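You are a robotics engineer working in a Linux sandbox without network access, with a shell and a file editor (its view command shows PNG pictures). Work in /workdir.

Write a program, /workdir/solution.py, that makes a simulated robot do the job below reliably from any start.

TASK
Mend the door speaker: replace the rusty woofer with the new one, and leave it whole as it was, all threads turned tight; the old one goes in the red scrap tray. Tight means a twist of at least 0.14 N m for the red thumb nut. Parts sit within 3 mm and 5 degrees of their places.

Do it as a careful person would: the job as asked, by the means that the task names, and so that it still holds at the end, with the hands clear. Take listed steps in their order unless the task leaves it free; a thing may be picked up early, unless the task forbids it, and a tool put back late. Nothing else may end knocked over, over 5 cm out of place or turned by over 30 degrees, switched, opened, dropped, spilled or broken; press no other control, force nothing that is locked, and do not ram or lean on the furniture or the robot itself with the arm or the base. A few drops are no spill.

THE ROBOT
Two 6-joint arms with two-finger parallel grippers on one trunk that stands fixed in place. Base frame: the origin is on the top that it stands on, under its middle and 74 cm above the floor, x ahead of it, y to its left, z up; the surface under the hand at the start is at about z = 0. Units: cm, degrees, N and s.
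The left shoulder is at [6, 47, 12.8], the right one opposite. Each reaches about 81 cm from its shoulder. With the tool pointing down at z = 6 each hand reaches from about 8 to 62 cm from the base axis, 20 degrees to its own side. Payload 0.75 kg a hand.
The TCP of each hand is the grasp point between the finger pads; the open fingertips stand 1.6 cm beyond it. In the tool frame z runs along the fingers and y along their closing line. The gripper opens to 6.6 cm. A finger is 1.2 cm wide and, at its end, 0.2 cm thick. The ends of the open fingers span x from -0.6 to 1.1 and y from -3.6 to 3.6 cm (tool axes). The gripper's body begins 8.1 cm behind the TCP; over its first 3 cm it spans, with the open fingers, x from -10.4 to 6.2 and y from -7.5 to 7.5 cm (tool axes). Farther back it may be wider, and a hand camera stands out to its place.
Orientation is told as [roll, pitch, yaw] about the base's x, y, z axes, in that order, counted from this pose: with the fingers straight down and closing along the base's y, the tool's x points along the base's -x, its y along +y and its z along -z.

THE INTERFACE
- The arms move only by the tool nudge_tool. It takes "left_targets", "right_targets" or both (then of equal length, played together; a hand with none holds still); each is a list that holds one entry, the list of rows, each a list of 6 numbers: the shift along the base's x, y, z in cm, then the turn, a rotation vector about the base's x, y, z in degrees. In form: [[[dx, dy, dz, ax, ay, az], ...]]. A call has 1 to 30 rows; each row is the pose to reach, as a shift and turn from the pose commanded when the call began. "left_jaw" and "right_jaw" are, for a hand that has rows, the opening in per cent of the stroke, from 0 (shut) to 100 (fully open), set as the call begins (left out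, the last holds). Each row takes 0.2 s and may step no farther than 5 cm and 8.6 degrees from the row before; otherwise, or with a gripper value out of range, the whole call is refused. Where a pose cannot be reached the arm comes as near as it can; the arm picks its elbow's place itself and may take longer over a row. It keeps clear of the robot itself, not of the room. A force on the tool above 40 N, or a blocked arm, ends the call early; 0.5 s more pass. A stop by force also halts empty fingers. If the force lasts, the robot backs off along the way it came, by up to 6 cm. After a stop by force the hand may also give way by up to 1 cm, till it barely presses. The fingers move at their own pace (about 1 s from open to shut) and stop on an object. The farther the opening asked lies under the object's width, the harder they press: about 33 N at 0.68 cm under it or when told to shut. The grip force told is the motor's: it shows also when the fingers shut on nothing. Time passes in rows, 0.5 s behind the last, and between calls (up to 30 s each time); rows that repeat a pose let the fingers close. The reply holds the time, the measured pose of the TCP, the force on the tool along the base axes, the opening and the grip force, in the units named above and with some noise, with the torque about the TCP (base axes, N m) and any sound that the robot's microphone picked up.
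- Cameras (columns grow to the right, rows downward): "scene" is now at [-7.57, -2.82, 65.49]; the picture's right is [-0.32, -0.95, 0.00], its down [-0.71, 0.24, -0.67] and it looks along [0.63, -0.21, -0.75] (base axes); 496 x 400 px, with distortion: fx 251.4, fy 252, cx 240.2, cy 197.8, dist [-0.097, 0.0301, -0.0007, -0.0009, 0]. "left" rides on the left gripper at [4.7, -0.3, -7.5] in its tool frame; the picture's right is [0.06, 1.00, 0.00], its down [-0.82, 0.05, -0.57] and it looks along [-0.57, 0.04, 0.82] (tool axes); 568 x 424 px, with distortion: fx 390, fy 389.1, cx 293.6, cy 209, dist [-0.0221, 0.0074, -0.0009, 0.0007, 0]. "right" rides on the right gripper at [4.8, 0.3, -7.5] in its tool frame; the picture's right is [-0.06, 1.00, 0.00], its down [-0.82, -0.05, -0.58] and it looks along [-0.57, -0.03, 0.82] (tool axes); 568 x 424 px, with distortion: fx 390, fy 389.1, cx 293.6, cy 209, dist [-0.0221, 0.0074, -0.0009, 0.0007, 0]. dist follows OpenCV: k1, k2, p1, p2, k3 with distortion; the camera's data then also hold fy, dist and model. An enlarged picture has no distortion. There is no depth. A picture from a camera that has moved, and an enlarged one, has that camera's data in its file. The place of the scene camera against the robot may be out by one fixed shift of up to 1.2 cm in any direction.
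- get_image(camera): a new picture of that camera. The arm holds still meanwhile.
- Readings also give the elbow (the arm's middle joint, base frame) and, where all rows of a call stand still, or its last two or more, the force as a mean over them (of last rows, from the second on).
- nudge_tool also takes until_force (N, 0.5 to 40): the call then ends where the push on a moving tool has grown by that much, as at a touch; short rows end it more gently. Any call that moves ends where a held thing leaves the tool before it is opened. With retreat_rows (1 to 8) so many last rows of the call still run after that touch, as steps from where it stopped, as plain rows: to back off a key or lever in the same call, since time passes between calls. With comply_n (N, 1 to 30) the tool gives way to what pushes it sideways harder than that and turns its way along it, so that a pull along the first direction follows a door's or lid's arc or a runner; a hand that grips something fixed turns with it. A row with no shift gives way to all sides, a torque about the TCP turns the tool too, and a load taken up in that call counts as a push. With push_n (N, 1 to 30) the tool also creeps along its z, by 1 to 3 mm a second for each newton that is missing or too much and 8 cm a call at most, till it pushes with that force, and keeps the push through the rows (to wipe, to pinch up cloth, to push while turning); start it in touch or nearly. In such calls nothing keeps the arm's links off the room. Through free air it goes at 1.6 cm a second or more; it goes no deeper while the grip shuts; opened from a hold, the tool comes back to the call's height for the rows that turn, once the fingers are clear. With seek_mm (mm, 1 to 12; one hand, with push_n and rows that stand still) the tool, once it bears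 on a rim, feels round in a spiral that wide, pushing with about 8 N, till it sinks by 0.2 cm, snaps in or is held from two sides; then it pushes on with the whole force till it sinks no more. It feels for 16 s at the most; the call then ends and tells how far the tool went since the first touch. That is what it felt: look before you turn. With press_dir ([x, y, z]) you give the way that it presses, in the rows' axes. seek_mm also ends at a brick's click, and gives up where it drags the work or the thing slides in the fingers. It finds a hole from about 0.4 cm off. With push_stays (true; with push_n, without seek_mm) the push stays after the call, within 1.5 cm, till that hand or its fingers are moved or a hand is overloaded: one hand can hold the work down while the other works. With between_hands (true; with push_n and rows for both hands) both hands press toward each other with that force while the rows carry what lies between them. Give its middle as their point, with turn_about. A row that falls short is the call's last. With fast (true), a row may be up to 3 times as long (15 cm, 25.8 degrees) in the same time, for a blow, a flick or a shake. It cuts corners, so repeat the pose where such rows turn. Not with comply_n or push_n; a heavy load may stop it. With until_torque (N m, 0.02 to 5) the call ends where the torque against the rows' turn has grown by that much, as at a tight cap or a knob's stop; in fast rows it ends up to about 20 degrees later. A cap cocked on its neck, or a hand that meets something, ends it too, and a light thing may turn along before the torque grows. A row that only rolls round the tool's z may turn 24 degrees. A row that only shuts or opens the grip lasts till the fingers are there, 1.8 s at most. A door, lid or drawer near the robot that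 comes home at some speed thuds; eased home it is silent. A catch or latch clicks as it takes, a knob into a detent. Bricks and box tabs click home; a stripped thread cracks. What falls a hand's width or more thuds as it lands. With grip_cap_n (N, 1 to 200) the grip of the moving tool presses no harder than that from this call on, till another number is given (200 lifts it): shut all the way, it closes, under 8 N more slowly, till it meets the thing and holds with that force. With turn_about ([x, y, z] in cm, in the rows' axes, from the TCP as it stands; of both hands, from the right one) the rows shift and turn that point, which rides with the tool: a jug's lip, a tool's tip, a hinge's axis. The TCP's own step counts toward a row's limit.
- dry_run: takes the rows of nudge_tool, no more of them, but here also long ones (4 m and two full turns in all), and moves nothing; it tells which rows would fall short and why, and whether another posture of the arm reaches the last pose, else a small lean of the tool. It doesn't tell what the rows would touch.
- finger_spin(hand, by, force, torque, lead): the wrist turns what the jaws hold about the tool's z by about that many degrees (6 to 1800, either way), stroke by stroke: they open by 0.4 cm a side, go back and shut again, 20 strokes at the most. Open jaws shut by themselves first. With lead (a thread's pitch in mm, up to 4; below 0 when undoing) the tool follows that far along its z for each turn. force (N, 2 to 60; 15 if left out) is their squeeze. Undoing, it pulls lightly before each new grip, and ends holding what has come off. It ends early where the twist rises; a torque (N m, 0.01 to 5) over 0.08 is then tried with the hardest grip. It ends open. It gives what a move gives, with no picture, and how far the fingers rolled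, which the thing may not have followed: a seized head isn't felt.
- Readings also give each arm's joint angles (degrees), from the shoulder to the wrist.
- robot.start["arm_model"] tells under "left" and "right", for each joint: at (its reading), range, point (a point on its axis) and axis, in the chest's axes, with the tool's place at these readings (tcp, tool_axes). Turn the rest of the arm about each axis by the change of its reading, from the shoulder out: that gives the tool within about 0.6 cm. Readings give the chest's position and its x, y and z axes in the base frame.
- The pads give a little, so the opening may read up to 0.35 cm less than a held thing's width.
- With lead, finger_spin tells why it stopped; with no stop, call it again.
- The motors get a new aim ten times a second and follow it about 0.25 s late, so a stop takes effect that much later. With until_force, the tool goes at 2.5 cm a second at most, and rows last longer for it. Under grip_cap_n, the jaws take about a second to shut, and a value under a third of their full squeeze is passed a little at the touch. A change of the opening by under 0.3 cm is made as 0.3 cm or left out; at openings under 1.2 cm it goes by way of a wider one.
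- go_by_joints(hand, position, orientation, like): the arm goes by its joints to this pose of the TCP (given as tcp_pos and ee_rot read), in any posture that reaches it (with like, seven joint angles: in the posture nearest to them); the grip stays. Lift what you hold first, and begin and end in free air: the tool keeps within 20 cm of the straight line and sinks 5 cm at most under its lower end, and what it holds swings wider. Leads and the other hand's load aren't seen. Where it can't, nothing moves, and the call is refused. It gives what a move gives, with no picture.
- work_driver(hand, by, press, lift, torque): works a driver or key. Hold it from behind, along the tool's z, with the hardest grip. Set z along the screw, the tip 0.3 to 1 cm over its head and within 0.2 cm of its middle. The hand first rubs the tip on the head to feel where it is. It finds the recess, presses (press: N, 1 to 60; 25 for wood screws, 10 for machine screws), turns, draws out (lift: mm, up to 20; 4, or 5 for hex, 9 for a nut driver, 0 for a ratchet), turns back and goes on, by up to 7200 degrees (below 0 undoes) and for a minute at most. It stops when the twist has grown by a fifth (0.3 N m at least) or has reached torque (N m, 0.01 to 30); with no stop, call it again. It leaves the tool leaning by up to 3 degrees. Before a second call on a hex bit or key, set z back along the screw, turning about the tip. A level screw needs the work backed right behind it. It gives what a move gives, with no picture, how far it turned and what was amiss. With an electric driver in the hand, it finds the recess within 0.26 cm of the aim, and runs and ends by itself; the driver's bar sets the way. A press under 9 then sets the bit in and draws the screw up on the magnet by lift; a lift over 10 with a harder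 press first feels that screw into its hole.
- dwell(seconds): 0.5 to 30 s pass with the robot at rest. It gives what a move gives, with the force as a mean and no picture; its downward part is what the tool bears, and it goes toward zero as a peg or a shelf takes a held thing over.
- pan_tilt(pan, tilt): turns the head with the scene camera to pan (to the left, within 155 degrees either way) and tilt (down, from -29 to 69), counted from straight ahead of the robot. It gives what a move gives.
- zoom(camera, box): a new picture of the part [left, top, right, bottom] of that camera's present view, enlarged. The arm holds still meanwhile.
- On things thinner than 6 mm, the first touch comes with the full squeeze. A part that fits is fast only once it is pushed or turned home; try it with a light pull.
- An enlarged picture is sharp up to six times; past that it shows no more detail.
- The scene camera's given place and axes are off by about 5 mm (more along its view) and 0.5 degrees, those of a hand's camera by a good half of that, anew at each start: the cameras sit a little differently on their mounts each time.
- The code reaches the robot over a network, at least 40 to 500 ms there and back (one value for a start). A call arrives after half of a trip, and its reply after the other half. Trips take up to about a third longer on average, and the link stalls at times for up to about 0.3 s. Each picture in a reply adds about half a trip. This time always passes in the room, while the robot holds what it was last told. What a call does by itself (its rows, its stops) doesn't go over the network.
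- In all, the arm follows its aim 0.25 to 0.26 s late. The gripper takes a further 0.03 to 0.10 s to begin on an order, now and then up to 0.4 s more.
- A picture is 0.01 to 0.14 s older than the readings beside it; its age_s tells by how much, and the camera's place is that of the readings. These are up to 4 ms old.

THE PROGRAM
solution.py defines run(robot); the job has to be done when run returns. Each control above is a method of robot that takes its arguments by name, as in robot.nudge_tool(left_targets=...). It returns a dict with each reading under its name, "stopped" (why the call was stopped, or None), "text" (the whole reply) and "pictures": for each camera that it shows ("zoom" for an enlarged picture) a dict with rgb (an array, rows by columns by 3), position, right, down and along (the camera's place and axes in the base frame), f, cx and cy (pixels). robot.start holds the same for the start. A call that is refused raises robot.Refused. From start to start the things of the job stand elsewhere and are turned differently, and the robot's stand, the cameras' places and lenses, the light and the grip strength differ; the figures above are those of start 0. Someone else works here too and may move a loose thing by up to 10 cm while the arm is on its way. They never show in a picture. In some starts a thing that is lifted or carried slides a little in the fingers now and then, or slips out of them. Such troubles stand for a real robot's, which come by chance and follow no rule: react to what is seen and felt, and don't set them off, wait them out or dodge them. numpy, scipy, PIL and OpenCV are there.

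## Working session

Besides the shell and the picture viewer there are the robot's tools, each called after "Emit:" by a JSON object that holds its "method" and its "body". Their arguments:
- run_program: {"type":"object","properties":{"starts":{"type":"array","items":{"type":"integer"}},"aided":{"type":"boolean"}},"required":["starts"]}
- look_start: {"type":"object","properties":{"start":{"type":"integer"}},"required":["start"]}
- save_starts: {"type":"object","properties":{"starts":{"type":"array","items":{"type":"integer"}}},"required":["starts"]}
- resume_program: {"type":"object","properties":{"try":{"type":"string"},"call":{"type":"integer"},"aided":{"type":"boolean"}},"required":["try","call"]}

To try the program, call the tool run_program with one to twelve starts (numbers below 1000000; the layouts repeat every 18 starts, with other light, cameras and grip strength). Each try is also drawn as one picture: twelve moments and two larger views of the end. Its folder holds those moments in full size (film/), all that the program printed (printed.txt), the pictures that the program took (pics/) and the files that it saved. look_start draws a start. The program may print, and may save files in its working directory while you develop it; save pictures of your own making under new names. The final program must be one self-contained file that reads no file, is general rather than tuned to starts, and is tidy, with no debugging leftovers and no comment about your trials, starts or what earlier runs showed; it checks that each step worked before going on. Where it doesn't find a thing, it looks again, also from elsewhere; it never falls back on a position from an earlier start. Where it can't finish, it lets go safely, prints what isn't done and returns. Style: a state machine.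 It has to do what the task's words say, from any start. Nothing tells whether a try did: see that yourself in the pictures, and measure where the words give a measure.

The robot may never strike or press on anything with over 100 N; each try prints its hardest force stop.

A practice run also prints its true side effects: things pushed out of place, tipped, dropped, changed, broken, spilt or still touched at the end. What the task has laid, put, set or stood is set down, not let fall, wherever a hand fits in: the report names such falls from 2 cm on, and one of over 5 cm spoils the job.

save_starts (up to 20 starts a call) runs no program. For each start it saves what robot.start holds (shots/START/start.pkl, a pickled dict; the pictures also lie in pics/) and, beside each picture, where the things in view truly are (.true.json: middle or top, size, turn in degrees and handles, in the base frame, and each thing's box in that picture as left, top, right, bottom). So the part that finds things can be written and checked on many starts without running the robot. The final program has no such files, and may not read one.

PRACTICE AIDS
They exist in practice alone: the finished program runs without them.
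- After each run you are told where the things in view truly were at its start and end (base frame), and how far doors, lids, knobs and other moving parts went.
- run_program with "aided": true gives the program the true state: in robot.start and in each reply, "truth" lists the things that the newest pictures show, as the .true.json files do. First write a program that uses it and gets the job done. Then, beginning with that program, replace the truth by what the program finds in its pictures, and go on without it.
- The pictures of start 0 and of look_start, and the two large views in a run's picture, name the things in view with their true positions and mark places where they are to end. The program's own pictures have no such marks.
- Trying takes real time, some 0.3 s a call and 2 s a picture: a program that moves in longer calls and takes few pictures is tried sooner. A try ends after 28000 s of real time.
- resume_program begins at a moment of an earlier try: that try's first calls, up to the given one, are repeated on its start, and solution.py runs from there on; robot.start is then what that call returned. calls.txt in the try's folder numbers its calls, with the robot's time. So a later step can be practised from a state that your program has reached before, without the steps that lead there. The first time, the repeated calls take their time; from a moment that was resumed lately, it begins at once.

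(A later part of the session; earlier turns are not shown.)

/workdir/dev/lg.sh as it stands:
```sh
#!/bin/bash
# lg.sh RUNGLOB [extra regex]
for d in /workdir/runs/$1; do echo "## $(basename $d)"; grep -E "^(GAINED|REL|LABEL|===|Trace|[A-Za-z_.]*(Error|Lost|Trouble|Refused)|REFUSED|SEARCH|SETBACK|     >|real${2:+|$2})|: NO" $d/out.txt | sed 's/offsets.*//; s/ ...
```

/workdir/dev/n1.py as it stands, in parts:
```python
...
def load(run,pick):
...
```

```bash
cd /workdir; W=190 dev/lg.sh '028*' | sed "s/np.float64//g"
```

```text
## 028_start1
=== survey call 0 t 0.0 
SEARCH 3 scene board True [ 31.33 -15.94 0. -0. -0. -90.46]
SEARCH 7 scene baffle True [ 29.06 -15.78 1.2 -0. -0. -90.62]
SEARCH 9 scene tray True [ 32.82 -40.2 1.2 -0. -0. 179.46]
SEARCH 11 scene new woofer True [ 32.69 8.2 1.2 0. 0. -44.09]
SEARCH 15 scene new woofer True [ 32.26 7.94 1.2 -0. 0.01 -43.7 ]
=== calibrate call 15 t 8.7 
 see 25 right new woofer: NO 0/0 -> [ 32.64 8.73 1.2 -0. 0.01 -43.66]
=== fetch call 35 t 62.1 
=== uncover call 56 t 94.8 
 > heard: pop
GAINED 2.1
=== park_cover call 80 t 141.2 
 see 87 right board: NO 0/0 0/0 -> [ 31.2 -15.1 -0. -0. -0.01 -90.2 ]
=== undo call 95 t 165.2 
GAINED 0.99
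=== park_nut call 152 t 278.6 
=== undo call 162 t 290.1 
GAINED 1.05
=== park_nut call 220 t 409.8 
SEARCH 232 scene baffle True [ 29.08 -15.57 1.2 -0. -0. -91.2 ]
=== scrap call 232 t 421.6 
GAINED 2.09
SEARCH 259 scene baffle True [ 29.03 -15.57 1.2 -0. 0. -91.2 ]
=== seat call 259 t 466.6 
LABEL True
REL tap True new woofer [ 0.08 -0.07 0.56 -0.89 -1.16 -0.08] [([28.5, -15.3, 7.2], -91.0, 1), ([28.6, -15.3, 3.5], -91.0, 0)]
SEARCH 290 scene baffle True [ 29.02 -15.57 1.19 -0. -0. -91.22]
=== start_nut call 290 t 514.0 
REL tap True right nut [ 0.11 -0.02 0.46 -0.64 -1.44 -0.01] [([28.4, -22.1, 6.3], 1.0, 0), ([28.5, -15.3, 3.5], -91.0, 0)]
=== tighten call 309 t 546.3 
REL bear 0.05 right nut [0. 0. 0.06 0. 0. 0. ] [([28.3, -22.2, 5.9], -163.0, 0), ([28.5, -15.4, 3.5], -92.0, 0)]
REL tight True right nut [0. 0. 0.02 0. 0. 0. ] [([28.3, -22.2, 5.8], -18.0, 0), ([28.5, -15.4, 3.5], -92.0, 0)]
SEARCH 369 scene baffle True [ 28.92 -15.66 1.2 -0. -0. -91.8 ]
=== start_nut call 369 t 636.0 
REL tap True left nut [ 0.08 -0.02 0.5 -0.13 -0.86 -0. ] [([28.6, -8.6, 6.3], 8.0, 0), ([28.4, -15.4, 3.5], -91.0, 0)]
=== tighten call 387 t 676.0 
REL bear 0.06 left nut [-0. 0. 0.06 -0. 0. -0. ] [([28.4, -8.6, 5.9], -152.0, 0), ([28.3, -15.3, 3.5], -91.0, 0)]
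REL tight True left nut [-0. -0. 0.02 -0. 0. -0. ] [([28.4, -8.6, 5.8], -12.0, 0), ([28.3, -15.4, 3.5], -91.0, 0)]
=== close call 450 t 771.5 
REL tap True cover [-0. -0.01 0.2 -0.44 -0.9 0.06] [([28.3, -15.3, 8.3], -91.0, 1), ([28.3, -15.3, 3.5], -91.0, 0)]
 > heard: snap
=== inspect call 484 t 821.6 
=== end call 490 t 829.5 
real 905.3310494422913 cpu 63.184801286
## 028_start2
=== survey call 0 t 0.0 
 > stops so far: 1 | stopped in row 28 (left hand): the arm was blocked; the commanded pose is now the measured one
SETBACK survey Trouble('stopped in row 28 (left hand): the arm was blocked; the commanded pose is now the measured one') call 1
=== survey call 1 t 6.8 
 > left hand out of reach, approached as far as the arm can: row 1 (row 1: joint 3, 5 at its end (1 is at the shoulder); short by 1.0 cm and 1.0 degrees) | stops so far: 1
 > stops so far: 1
SEARCH 4 scene board True [ 35.96 -15.1 0. 0. -0. -89.82]
SEARCH 8 scene baffle True [ 33.53 -15.59 1.2 -0. -0. -89.6 ]
SEARCH 10 scene tray True [ 37.75 -40.93 1.2 0. -0.01 -179.58]
SEARCH 12 scene new woofer True [ 37.42 4.5 1.2 -0. -0. -101.93]
SEARCH 16 scene new woofer True [ 37.46 4.5 1.19 -0.01 -0.01 -102.03]
=== calibrate call 16 t 10.2 
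 > stops so far: 1
 > stops so far: 1
 > stops so far: 1
 see 22 right new woofer: NO 0/0 -> [ 37.24 4.65 1.19 -0.01 -0.01 -102.23]
 > stops so far: 1
 > stops so far: 1
 > stops so far: 1
 > stops so far: 1
 > stops so far: 1
REFUSED nudge_tool row 1 steps farther than a row can; nothing moved
SETBACK calibrate Refused('row 1 steps farther than a row can; nothing moved') call 31
=== survey call 31 t 54.9 
REFUSED nudge_tool row 1 steps farther than a row can; nothing moved
SETBACK survey Refused('row 1 steps farther than a row can; nothing moved') call 31
=== survey call 31 t 54.9 
REFUSED nudge_tool row 1 steps farther than a row can; nothing moved
SETBACK survey Refused('row 1 steps farther than a row can; nothing moved') call 31
=== survey call 31 t 54.9 
REFUSED nudge_tool row 1 steps farther than a row can; nothing moved
SETBACK survey Refused('row 1 steps farther than a row can; nothing moved') call 31
=== survey call 31 t 54.9 
REFUSED nudge_tool row 1 steps farther than a row can; nothing moved
SETBACK survey Refused('row 1 steps farther than a row can; nothing moved') call 31
=== give_up call 31 t 54.9 
 > stops so far: 1
 > stops so far: 1
REFUSED nudge_tool row 1 steps farther than a row can; nothing moved
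=== end call 33 t 58.3 
real 50.540287017822266 cpu 14.308045814
## 028_start3
=== survey call 0 t 0.0 
SEARCH 3 scene board True [ 36.28 -15.01 0. 0. -0. -90.17]
SEARCH 7 scene baffle True [ 34.12 -15.73 1.2 -0. 0. -89.95]
SEARCH 9 scene tray True [ 38.13 -40.24 1.2 0. -0.01 -179.87]
SEARCH 11 scene new woofer True [ 33.88 10.94 1.2 -0. 0. -26.53]
SEARCH 15 scene new woofer True [ 33.92 11.02 1.19 -0.01 0. -26.61]
=== calibrate call 15 t 4.8 
 see 25 right new woofer: NO 0/0 -> [ 34.33 11.63 1.2 -0.01 0. -26.25]
=== fetch call 35 t 55.7 
 see 49 left board: NO 0/8 0/8 -> [ 36.84 -14.74 -0.01 0.01 0.01 -89.85]
=== uncover call 57 t 87.9 
 > heard: pop
GAINED 2.1
=== park_cover call 83 t 134.9 
 see 89 right board: NO 0/0 0/0 -> [ 36.89 -14.75 -0.01 0.01 0.01 -89.98]
SEARCH 99 scene tray False 
=== undo call 99 t 152.6 
GAINED 1.33
=== park_nut call 157 t 256.2 
=== undo call 167 t 266.6 
GAINED 1.11
=== park_nut call 227 t 385.2 
=== scrap call 237 t 396.5 
GAINED 2.19
SEARCH 264 scene baffle True [ 34.72 -15.11 1.19 -0. -0. -91.06]
=== seat call 264 t 435.6 
 see 275 right board: NO 0/9 0/9 -> [ 36.95 -14.66 -0.01 0.01 0. -89.92]
LABEL True
REL tap True new woofer [ 0.06 -0.02 0.71 -0.66 -0.85 -0.04] [([33.5, -15.1, 7.3], -91.0, 1), ([33.6, -15.0, 3.5], -91.0, 0)]
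=== start_nut call 296 t 484.7 
REL tap True right nut [ 0.08 -0.04 0.53 -0.55 -0.96 -0. ] [([33.4, -21.9, 6.3], 8.0, 0), ([33.5, -15.1, 3.5], -91.0, 0)]
=== tighten call 317 t 511.1 
REL bear 0.03 right nut [ 0. 0. 0.07 0. -0. -0. ] [([33.1, -21.9, 5.9], -141.0, 0), ([33.4, -15.1, 3.5], -92.0, 0)]
REL tight True right nut [ 0. 0. 0.01 0. -0. -0. ] [([33.1, -21.9, 5.9], -8.0, 0), ([33.4, -15.1, 3.5], -92.0, 0)]
=== start_nut call 378 t 604.9 
REL tap False left nut [-0.21 0.01 1.13 0.27 1. -0. ] [([33.7, -8.1, 7.0], 7.0, 1), ([33.4, -15.1, 3.5], -92.0, 0)]
REL tap True left nut [ 0.07 -0.03 0.5 0.06 -0.14 0. ] [([33.6, -8.3, 6.3], 6.0, 0), ([33.3, -15.1, 3.5], -92.0, 0)]
=== tighten call 406 t 649.3 
REL bear 0.06 left nut [ 0. 0. 0.07 -0. 0. 0. ] [([33.2, -8.5, 5.9], -155.0, 0), ([33.1, -15.3, 3.5], -91.0, 0)]
REL tight True left nut [-0. 0. 0.02 -0. 0. 0. ] [([33.2, -8.5, 5.9], -12.0, 0), ([33.1, -15.3, 3.5], -91.0, 0)]
=== close call 466 t 738.2 
REL tap True cover [-0.06 -0.03 0.18 -0.2 -0.37 0.03] [([33.1, -15.2, 8.2], -91.0, 1), ([33.1, -15.3, 3.5], -91.0, 0)]
 > heard: snap
 > stops so far: 1, the hardest at 40 N | stopped in row 1 (right hand): the force on the tool passed its limit at 40 N (the readings are from after the stop); the commanded pose is now the 
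SETBACK close Trouble('stopped in row 1 (right hand): the force on the tool passed its limit at 40 N (the readings are from after the stop); the commanded pose is now the measured one') call
=== recover call 496 t 776.1 
 > stops so far: 1, the hardest at 40 N
 > stops so far: 1, the hardest at 40 N
 > stops so far: 1, the hardest at 40 N
 > stops so far: 1, the hardest at 40 N
=== inspect call 501 t 785.3 
=== end call 505 t 785.3 
real 867.3348388671875 cpu 52.035739524
```

```bash
cd /workdir && python3 - <<'EOF'
import pickle,numpy as np
for n in range(18):
    s=pickle.load(open(f'/workdir/shots/{n}/start.pkl','rb'))
    print(n,s['left_tcp_pos'],s['left_ee_rot'],s['left_joint angles'],'|',s['right_tcp_pos'],s['right_joint angles'],s['head pan, tilt'])
print(s['arm_model']['left']['range'])
EOF
head -12 runs/028_start2/out.txt | cut -c1-260; awk '/^ 49[2-9] |^ 50[0-9] /' runs/028_start3/out.txt | cut -c1-230;  awk '/^ 47[6-9] |^ 48[0-4] /' runs/028_start1/out.txt | cut -c1-230
```

```text
0 [39.55, 47.04, 20.39] [-0.1, 0.6, -0.1] [-0.1, -3.9, 0.0, 99.1, 0.1, 85.4, -0.2] | [28.23, -30.92, 35.82] [36.0, -10.7, 0.0, 76.3, -0.1, 114.9, 35.8] [-18.5, 48.3]
1 [29.03, 1.15, 23.55] [0.7, 0.3, -0.1] [63.4, 40.3, 0.0, 26.7, 0.0, 113.8, 63.2] | [27.43, -31.66, 36.37] [35.7, -12.2, 0.0, 76.5, -0.1, 116.2, 35.5] [-15.0, 60.3]
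2 [29.04, 0.32, 22.91] [1.4, 0.6, -0.1] [63.7, 49.2, 0.0, 10.9, 0.0, 121.4, 63.6] | [39.06, -41.2, 28.48] [10.0, -3.2, 0.0, 82.9, -0.1, 100.9, 9.9] [-9.3, 57.2]
3 [39.67, 47.04, 28.13] [0.0, 0.4, -0.1] [0.0, -3.2, 0.0, 83.6, 0.0, 100.1, -0.1] | [32.49, -33.53, 28.53] [27.0, -10.6, 0.0, 90.8, 0.0, 100.4, 26.9] [-20.4, 61.6]
4 [29.01, 1.0, 23.54] [0.7, 0.3, 0.0] [63.4, 41.1, 0.0, 25.2, 0.0, 114.4, 63.3] | [29.83, -29.37, 33.7] [36.5, -8.1, 0.0, 78.0, 0.0, 110.6, 36.4] [-8.6, 66.9]
5 [39.67, 46.98, 28.31] [0.1, 0.5, 0.1] [0.1, -3.1, 0.0, 83.1, -0.1, 100.6, 0.1] | [34.97, -36.83, 28.74] [19.4, -8.6, 0.0, 88.3, -0.1, 100.9, 19.3] [-21.5, 57.4]
6 [30.07, 46.97, 32.45] [0.1, 0.4, 0.1] [0.1, -19.3, 0.0, 91.2, -0.1, 108.6, 0.1] | [28.66, -30.52, 32.82] [36.1, -11.7, 0.0, 83.4, 0.0, 108.8, 35.9] [-17.4, 50.0]
7 [29.05, 1.21, 23.57] [0.7, 0.3, 0.0] [63.3, 40.2, 0.0, 27.0, 0.0, 113.6, 63.3] | [29.29, -19.95, 27.63] [49.4, 0.5, 0.0, 80.1, -0.2, 99.8, 49.3] [-9.1, 52.2]
8 [29.03, 0.49, 23.51] [0.7, 0.4, -0.1] [63.6, 46.2, 0.0, 15.6, 0.0, 119.1, 63.5] | [33.48, -25.09, 23.73] [38.6, -1.1, 0.0, 89.5, 0.0, 92.3, 38.4] [-5.9, 50.9]
9 [28.95, 2.23, 23.61] [0.7, 0.3, 0.0] [62.9, 35.3, 0.0, 35.8, 0.0, 109.6, 62.8] | [30.57, -28.55, 33.82] [36.9, -5.9, 0.0, 75.3, 0.0, 111.1, 36.7] [-13.1, 60.4]
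10 [39.65, 46.97, 26.28] [0.1, 0.6, -0.2] [0.1, -3.6, 0.0, 87.6, -0.1, 96.7, -0.2] | [34.84, -38.47, 26.81] [16.4, -10.4, 0.0, 93.9, 0.1, 97.0, 16.2] [-9.1, 54.4]
11 [28.95, 2.39, 23.54] [0.7, 0.4, 0.0] [62.8, 34.7, 0.0, 37.0, 0.0, 109.2, 62.7] | [29.09, -30.07, 32.32] [36.2, -11.0, 0.0, 83.7, 0.0, 107.8, 36.1] [-21.1, 47.8]
12 [39.65, 47.02, 27.4] [0.1, 0.4, 0.0] [0.1, -3.4, 0.0, 85.2, -0.1, 98.7, 0.0] | [31.16, -33.88, 27.86] [27.4, -13.4, 0.0, 94.8, 0.2, 99.0, 27.3] [-18.4, 56.2]
13 [28.99, 0.83, 23.51] [0.7, 0.5, -0.1] [63.5, 42.5, 0.0, 22.7, 0.1, 115.7, 63.4] | [30.82, -28.32, 32.18] [37.0, -6.4, 0.0, 79.2, -0.1, 107.7, 36.7] [-5.7, 53.1]
14 [39.63, 47.07, 20.47] [0.0, 0.5, -0.1] [-0.1, -3.9, 0.0, 99.0, 0.0, 85.4, -0.2] | [28.11, -30.98, 34.17] [35.9, -12.2, 0.0, 81.2, 0.1, 111.5, 35.7] [-16.0, 66.0]
15 [39.71, 47.07, 29.25] [0.0, 0.6, -0.1] [-0.1, -2.6, 0.0, 80.7, 0.0, 102.5, -0.2] | [30.52, -39.02, 29.64] [18.0, -17.6, 0.0, 95.2, -0.1, 102.8, 17.9] [-10.4, 59.8]
16 [29.01, 1.69, 23.61] [0.6, 0.3, 0.1] [63.1, 37.5, 0.0, 31.8, 0.0, 111.4, 63.1] | [34.98, -36.69, 28.01] [19.6, -8.8, 0.0, 90.0, -0.1, 99.4, 19.4] [-18.9, 51.4]
17 [30.05, 47.03, 32.6] [0.1, 0.5, -0.1] [-0.1, -19.2, 0.0, 90.8, -0.1, 108.9, -0.3] | [27.61, -31.47, 33.07] [35.8, -14.2, 0.0, 85.4, -0.1, 109.3, 35.6] [-18.0, 55.0]
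[[-175.0, 175.0], [-104.0, 70.0], [0.0, 0.0], [2.0, 178.0], [-175.0, 175.0], [-105.0, 126.0], [-175.0, 175.0]]
=== survey call 0 t 0.0 offsets [0. 0. 0. 0. 0. 0.] [0. 0. 0. 0. 0. 0.]
 1 t6.8 nudge_ l {'rows': 28, 'to': [-2.29, 41.63, 4.77, 0.15, -0.76, 0.08]} p [33.96, 4.51, 26.34] [-1.8, -0.9, 0.1] F [-1.8, 2.5, -3.0] Tz -0.02 w 6.6 0.1 stopped in row 28 (left hand): the arm was blocked; the commanded pose is now the measured one
     > stops so far: 1 | stopped in row 28 (left hand): the arm was blocked; the commanded pose is now the measured one
SETBACK survey Trouble('stopped in row 28 (left hand): the arm was blocked; the commanded pose is now the measured one') call 1
=== survey call 1 t 6.8 offsets [0. 0. 0. 0. 0. 0.] [0. 0. 0. 0. 0. 0.]
 2 t7.7 nudge_ l {'rows': 25, 'to': [-7.12, 37.37, 1.43, 3.21, 0.92, -0.08]} p [33.96, 4.51, 26.34] [-1.7, -0.9, 0.1] F [-1.5, 3.3, -2.7] Tz -0.03 w 6.6 0.1 
     > left hand out of reach, approached as far as the arm can: row 1 (row 1: joint 3, 5 at its end (1 is at the shoulder); short by 1.0 cm and 1.0 degrees) | stops so far: 1
       miss [  6.94 -37.5   -2.45  -1.7   -0.9    0.09] dq [-43.17 -76.09 102.88  -0.33 -24.77 -43.47] e [  43.2    75.85 -102.38    0.26   24.59   43.45]
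 3 t10.2 nudge_ r {'rows': 9, 'to': [-12.28, -0.77, -0.03, 0.3, -0.19, -0.12]} p [27.13, -42.0, 28.57] [-0.2, 0.3, 0.0] F [9.9, 1.5, 6.4] Tz 0.02 w 6.6 0.0 
     > stops so far: 1
       miss [ 0.11 -0.01 -0.22 -0.2   0.3   0.  ] dq [  3.4  -22.61  20.66   0.1    1.33   3.52] e [ 0.02  0.32  0.19 -0.13 -0.18 -0.01]
   see 4 scene board: ok 262/328 d[ 0.44 -0.85  0.35  0.22  0.13 -2.05] ->  [ 35.96 -15.1    0.     0.    -0.   -89.82]
 492 t774.1 nudge_ r {'rows': 12, 'to': [0.0, 0.0, 0.0, 0.0, 0.0, 0.0], 'push_n': 30, 'press_dir': [0, 0, -1]} p [33.5, -16.26, 12.12] [0.9, 3.0, 88.6] F [-5.3, -6.9, 32.0] Tz 0.02 w 1.34 32.6 
 495 t775.2 nudge_ r {'rows': 1, 'to': [0.0, 0.0, 0.0, 0.0, 0.0, 0.0]} p [33.5, -16.26, 12.12] [0.9, 2.9, 88.6] F [-5.4, -6.2, 30.7] Tz -0.03 w 1.34 33.0 
 496 t776.1 nudge_ r {'rows': 2, 'to': [0.0, 0.0, 0.0, 0.0, 0.0, 0.0], 'right_jaw': 27.87878787878788} p [33.62, -16.16, 11.73] [0.7, 2.7, 88.7] F [-1.7, -3.0, -1.8] Tz 0.02 w 1.83 0.0 stopped in row 1 (right hand): the force on t
 497 t776.9 nudge_ r {'rows': 1, 'to': [0.0, 0.0, 0.0, 0.0, 0.0, 0.0]} p [33.6, -16.16, 11.74] [0.8, 2.7, 88.7] F [-2.8, -3.2, -1.8] Tz 0.01 w 1.83 0.1 
 498 t778.1 nudge_ r {'rows': 2, 'to': [0.0, 0.0, 0.0, 0.0, 0.0, 0.0], 'right_jaw': 45.909090909090914} p [33.61, -16.16, 11.75] [0.7, 2.7, 88.7] F [-1.7, -3.1, -1.4] Tz 0.01 w 3.04 0.0 
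 499 t780.0 nudge_ r {'rows': 7, 'to': [-0.05, -0.07, 4.97, 0.91, -0.82, 0.05]} p [33.64, -16.23, 15.45] [0.9, 3.2, 88.5] F [-0.3, 0.2, -6.6] Tz -0.03 w 3.04 0.1 
 500 t785.3 nudge_ r {'rows': 23, 'to': [-7.96, -26.5, 12.06, -0.68, -0.17, -90.05]} p [25.9, -42.48, 28.81] [-1.7, 2.8, -1.1] F [0.8, -0.1, -5.2] Tz 0.03 w 3.04 0.1 
 477 t814.7 nudge_ r {'rows': 12, 'to': [0.0, 0.0, 0.0, 0.0, 0.0, 0.0], 'push_n': 30, 'press_dir': [0, 0, -1]} p [28.3, -15.55, 12.21] [-1.7, 0.0, -89.9] F [-6.1, -9.3, 33.7] Tz 0.05 w 1.33 33.0 
 480 t816.0 nudge_ r {'rows': 1, 'to': [0.0, 0.0, 0.0, 0.0, 0.0, 0.0]} p [28.31, -15.54, 12.21] [-1.7, 0.1, -89.9] F [-5.9, -8.9, 33.6] Tz 0.07 w 1.33 33.0 
 481 t817.3 nudge_ r {'rows': 2, 'to': [0.0, 0.0, 0.0, 0.0, 0.0, 0.0], 'right_jaw': 27.727272727272727} p [28.47, -15.44, 11.88] [-1.8, 0.2, -89.8] F [-4.1, -7.8, 21.5] Tz 0.1 w 1.89 2.2 
 482 t819.5 nudge_ r {'rows': 2, 'to': [0.0, 0.0, 0.0, 0.0, 0.0, 0.0], 'right_jaw': 60.6060606060606} p [28.49, -15.45, 11.9] [-1.7, 0.1, -89.8] F [-1.2, -0.7, -0.1] Tz -0.04 w 4.03 0.0 
 483 t821.6 nudge_ r {'rows': 7, 'to': [0.06, 0.06, 5.07, 1.04, -0.7, 0.3]} p [28.43, -15.48, 14.05] [-3.0, -1.4, -89.8] F [-0.3, -1.4, -5.3] Tz 0.03 w 4.03 0.0 
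```

View /workdir/runs/028_start2/film.png

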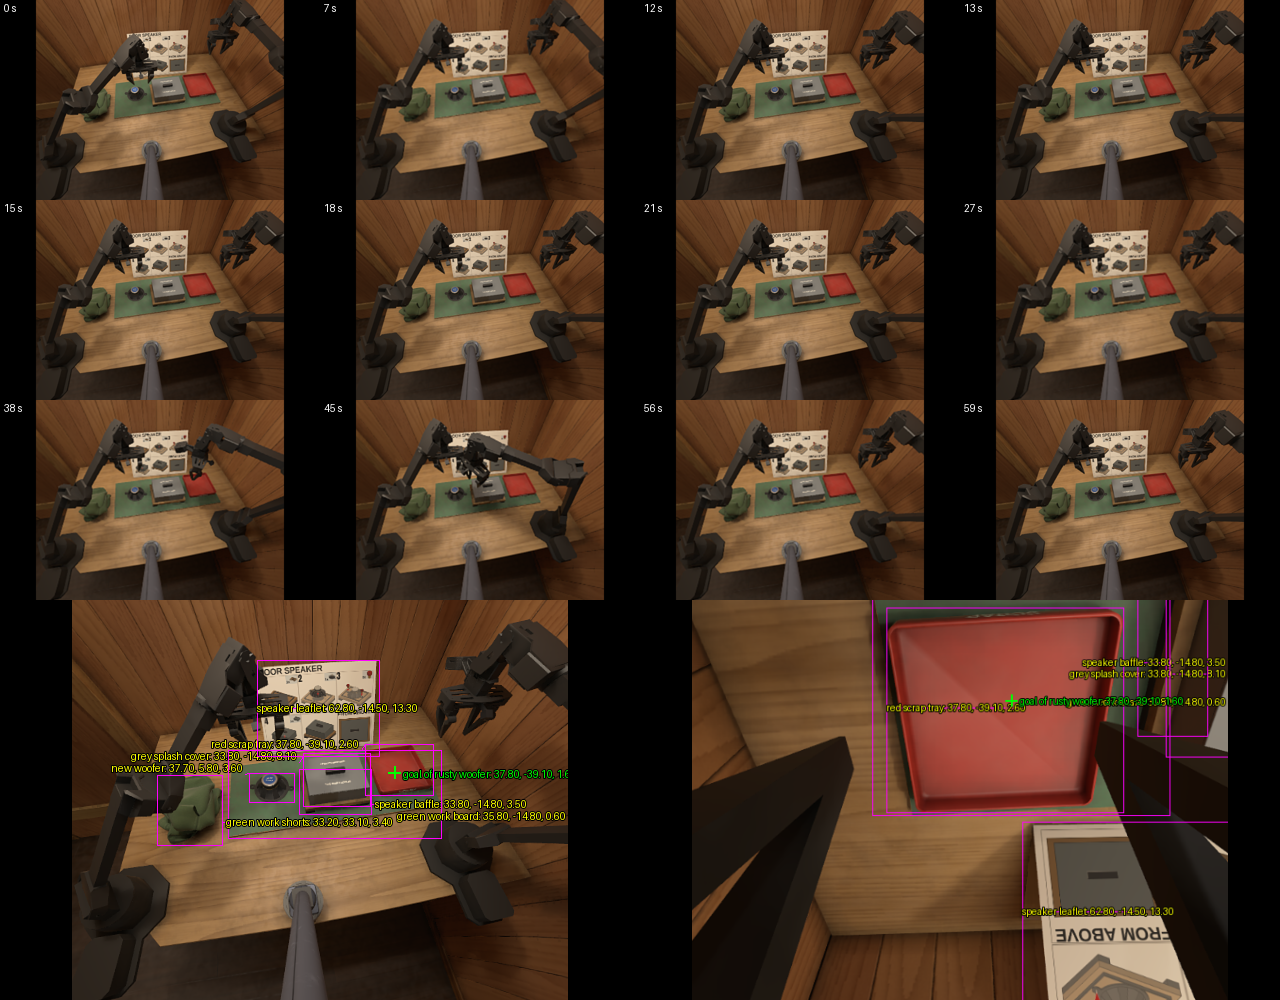

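```bash
cd /workdir && wc -l src/*.py && cat src/a_geometry.py src/d_arm.py
```

```text
   73 src/a_geometry.py
  129 src/b_shapes.py
  154 src/c_vision.py
  191 src/d_arm.py
  229 src/e_belief.py
  340 src/f_job.py
  291 src/g_job.py
 1407 total
"""Mend the door speaker.

Cover off, thumb nuts off, rusty woofer into the tray, new woofer onto the studs,
nuts on and tight, cover back on.  The parts are found by laying edge models over the
pictures; one Kalman filter holds their poses together with the errors of the cameras
and of the arms' joints.  Lengths are in cm, angles in degrees.
"""
from collections import Counter, namedtuple
from contextlib import suppress

import cv2
import numpy as np
from numpy.linalg import inv, norm, solve
from scipy.spatial import ConvexHull
from scipy.spatial.transform import Rotation


# ---------------------------------------------------------------- poses

def turn(vector):
    return cv2.Rodrigues(np.radians(np.array(vector, float)))[0]


def turn_of(R):
    return Rotation.from_matrix(R).as_rotvec(degrees=True)


def frame(position=(0, 0, 0), R=np.eye(3)):
    T = np.eye(4)
    T[:3, :3], T[:3, 3] = R, position
    return T


def flat(x, y, z, yaw=0):
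    return frame((x, y, z), turn((0, 0, yaw)))


def yaw_of(T):
    return np.degrees(np.arctan2(T[1, 0], T[0, 0]))


def tilt_of(T):
    return np.degrees(np.arccos(np.clip(T[2, 2], -1, 1)))


def raised(T, height):
    return flat(0, 0, height) @ T


def twist(change):
    return frame(change[:3], turn(change[3:]))


def gap(goal, T):
    """Shift and turn from T to goal, along the axes that both are given in."""
    return np.r_[goal[:3, 3] - T[:3, 3], turn_of(goal[:3, :3] @ T[:3, :3].T)]


def put(T, points):
    return np.asarray(points) @ T[:3, :3].T + T[:3, 3]


def unit(v):
    return v / np.maximum(norm(v, axis=-1, keepdims=True), 1e-9)


def adjoint(T):
    """Carries a small shift and turn from the frame T into the frame that T is given in."""
    R = T[:3, :3]
    return np.block([[R, np.radians(np.cross(T[:3, 3], R.T).T)], [0 * R, R]])


DOWN = frame(R=np.diag([-1.0, 1.0, -1.0]))


# ---------------------------------------------------------------- arms

class Trouble(Exception):
    """A step cannot be done."""


class Arm:
    """One arm: its readings, its joint model with the estimated offsets, and its moves.

    Goals are true poses of the tool. A joint sags under gravity and starts to move only when its
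    command has crossed its friction band, so the command is tracked and led by that much.
    """
    JOINTS = [0, 1, 3, 4, 5, 6]
    SAG = np.array([0, 1.7, 0.75, 0.8, 0.8, 0])         # per cm that a degree lowers the TCP
    BAND = np.array([0.13, 0.08, 0.4, 0.11, 0.2, 0.18])
    BENT = np.array([-360, -360, 50, -360, -360, -360])  # keeps the search on the elbow's right side
    DRAG = np.array([0, 1.3, 0, 0, 0, 0])               # more band, likewise per cm

    def __init__(self, robot, side):
        self.robot, self.side = robot, side
        self.hand = side + ' hand'
        model = robot.start['arm_model'][side]
        self.zero, self.limits, self.points, self.axes = (
            np.array(model[key])[self.JOINTS] for key in ('at', 'range', 'point', 'axis'))
        self.tip = frame(model['tcp'], Rotation.from_matrix(np.transpose(model['tool_axes'])).as_matrix())
        self.chest = frame(robot.start['chest position'], np.transpose(robot.start['chest axes']))
        self.shoulder = put(self.chest, self.points[1])
        self.offsets, self.play, self.travel, self.read = np.zeros(6), np.eye(4), 0.0, None
        self.heard = ''
        self.note(robot.start)
        self.rebase()

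    def chain(self, q):
        """The tool's pose at these joint angles, and what a degree of each joint does to it."""
        T, screws = self.chest, []
        for point, axis, angle in zip(self.points, self.axes, q - self.zero):
            screws.append((put(T, point), T[:3, :3] @ axis))
            R = turn(axis * angle)
            T = T @ frame(point - R @ point, R)
        T = T @ self.tip
        points, axes = np.transpose(screws, (1, 0, 2))
        return T, np.vstack([np.radians(np.cross(axes, T[:3, 3] - points)).T, axes.T])

    def note(self, reply):
        """Takes the readings; the pose is finer than the joint angles, so these are fitted to it."""
        side = self.side
        R = Rotation.from_euler('xyz', reply[side + '_ee_rot'], degrees=True).as_matrix()
        self.q = np.array(reply[side + '_joint angles'])[self.JOINTS]
        self.width = reply[side + '_grip_width']
        self.squeeze = reply[side + '_finger_force']
        self.force = np.array(reply[side + '_wrist_force'])
        self.torque = np.dot(reply[side + '_wrist_torque'], R[:, 2])
        read = frame(reply[side + '_tcp_pos'], R) @ DOWN
        T, J = self.chain(self.q)
        self.q += solve(J.T @ J + 1e-4 * np.eye(6), J.T @ gap(read, T))
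        if self.read is not None:
            moved = gap(read, self.read)
            self.travel += norm(moved[:3]) + norm(moved[3:]) / 4
        self.read = read

    def slack(self, q):
        """Each joint's sag and half the width of its friction band."""
        lever, heavy = -self.chain(q)[1][2], self.squeeze > 10 and 5 < self.width < 6
        return lever * (self.SAG + 0.45 * heavy), self.BAND + self.DRAG * np.abs(lever)

    def relaxed(self):
        """The command that leaves every joint in the middle of its friction band."""
        return self.chain(self.q - self.slack(self.q)[0])[0]

    def rebase(self):
        """Starts the track of the command afresh, where the robot has set it by itself."""
        self.command, self.vague, self.heading = self.relaxed(), np.ones(6), np.zeros(6)

    def tool(self):
        return self.chain(self.q + self.offsets)[0] @ self.play

    def solve_for(self, goal, q):
        """The joint angles nearest to q that give this pose, or None."""
        for _ in range(40):
            T, J = self.chain(q)
            miss = gap(goal, T)
            if norm(miss) < 1e-3:
                return q
            step = solve(J.T @ J + 1e-4 * np.eye(6), J.T @ miss)
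            q = q + step / max(1, np.abs(step).max() / 25)
        return None

    def joints_for(self, goal, margin=2):
        """The joint readings that put the tool at the goal, or None if it is out of reach."""
        q = self.solve_for(goal @ inv(self.play), np.maximum(self.q + self.offsets, self.BENT))
        if q is None:
            return None
        q = (q - self.offsets + 180) % 360 - 180
        return q if ((q > self.limits[:, 0] + margin) & (q < self.limits[:, 1] - margin)).all() else None

    def change_for(self, goal):
        q = self.joints_for(goal)
        if q is None:
            raise Trouble(f'the {self.side} arm cannot reach {goal[:3, 3].round(1)}')
        return q - self.q

    def follow(self, poses, jaw=None, **options):
        """Commands these poses one after the other; False if a stop that was asked for ends them."""
        options[self.side + '_targets'] = [[gap(T, self.command).tolist() for T in poses]]
        if jaw is not None:
            options[self.side + '_jaw'] = float(np.clip(jaw / 0.066, 0, 100))
        reply = self.robot.nudge_tool(**options)
        self.note(reply)
        self.command, stopped = poses[-1], reply['stopped']
        self.heard += reply.get('heard') or ''
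        if stopped or 'push_n' in options:
            self.rebase()
        if stopped and not any(key.startswith('until') for key in options):
            raise Trouble(stopped)
        return not stopped

    def drive(self, change, speed=12.0, rest=1, **options):
        """Changes the joints by so much, with the TCP on a straight line."""
        first, goal = self.q, self.q + change
        start = self.chain(first)[0][:3, 3]
        way = self.chain(goal)[0][:3, 3] - start
        swing = max(norm(self.chain(q)[1][3:] @ change) for q in (first, goal))
        n = int(np.ceil(max(7.5 * norm(way) / speed, swing / 4.2, np.abs(change).max() / 5, 1)))
        sag, band = self.slack(first)
        lead = self.solve_for(self.command, first) - first + sag
        bias, lead = (lead - self.heading * band).clip(-0.4, 0.4), lead.clip(-band, band)
        passed, heading, poses = first, np.zeros(6), []
        for t in np.arange(1, n + 1) / n:
            t = t * t * (3 - 2 * t)
            between = first + t * change
            q = self.solve_for(frame(start + t * way, self.chain(between)[0][:3, :3]), between)
            q = between if q is None else q
            moved, (sag, band) = np.abs(q - passed) > 0.03, self.slack(q)
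            heading, passed = np.where(moved, np.sign(q - passed), heading), np.where(moved, q, passed)
            lead = np.where(heading, heading * band + bias * (heading == self.heading), lead)
            poses.append(self.chain(q + lead - sag)[0])
        poses += poses[-1:] * rest
        for i in range(0, len(poses), 30):
            self.follow(poses[i:i + 30], **options)
        self.heading = np.where(heading, heading, self.heading)
        self.vague += 0.04 ** 2
        spread, aim = self.vague + 0.25 ** 2, goal + lead - sag
        gain = (heading * change > 0.4) * self.vague / spread
        error = (self.q + heading * band - sag - aim).clip(-2 * np.sqrt(spread), 2 * np.sqrt(spread))
        self.command, self.vague = self.chain(aim + gain * error)[0], self.vague * (1 - gain)

    def move(self, goal, **options):
        self.drive(self.change_for(goal), **options)

    def sink(self, depth):
        """Lowers the tool by the shoulder alone, so that it does not stray sideways."""
        self.drive(np.eye(6)[1] * -depth / self.chain(self.q)[1][2, 1], speed=1.5)

    def swung(self, goal, height):
        """The pose so high over the goal from which the tool sinks onto it."""
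        q = self.q + self.change_for(goal) + self.offsets
        return self.chain(q + np.eye(6)[1] * height / self.chain(q)[1][2, 1])[0] @ self.play

    def settle(self, goal, within=0.05, tries=8):
        """Creeps onto the goal. Shoulder and elbow stick most, so small errors are left to the wrist."""
        weights = np.array([20, 20, 6, 1, 1, 1])
        for _ in range(tries):
            miss = gap(goal, self.tool())
            if norm(miss[:3] * weights[:3]) < 20 * within and norm(miss[3:]) < 0.8:
                return
            J, free = self.chain(self.q + self.offsets)[1], np.ones(6)
            change = solve(J, miss)
            for joint, least in ((1, 0.45), (2, 0.22)):
                if abs(change[joint]) < least:
                    free[joint] = 0
                    change = np.linalg.lstsq(J * free * weights[:, None], miss * weights, rcond=None)[0]
            self.drive(0.9 * change, speed=5)

    def roll(self, angle, rise=0.0, **options):
        """Turns the last joint alone, clockwise for a positive angle, while the tool rises by so much."""
        n, start, self.heading = int(np.ceil(abs(angle) / 23.6)), self.relaxed(), np.zeros(6)
        poses = [raised(start @ flat(0, 0, 0, t * angle), t * rise) for t in np.r_[np.linspace(0, 1, n + 1), 1]]
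        return self.follow(poses, **options)

    def relax(self):
        self.heading = np.zeros(6)
        self.follow([self.relaxed()])

    def press(self, force, rows, **options):
        self.follow([self.command] * rows, push_n=force, press_dir=[0, 0, -1], **options)

    def jaws(self, opening, **options):
        self.follow([self.command] * 2, jaw=opening, **options)
        return self.width
```

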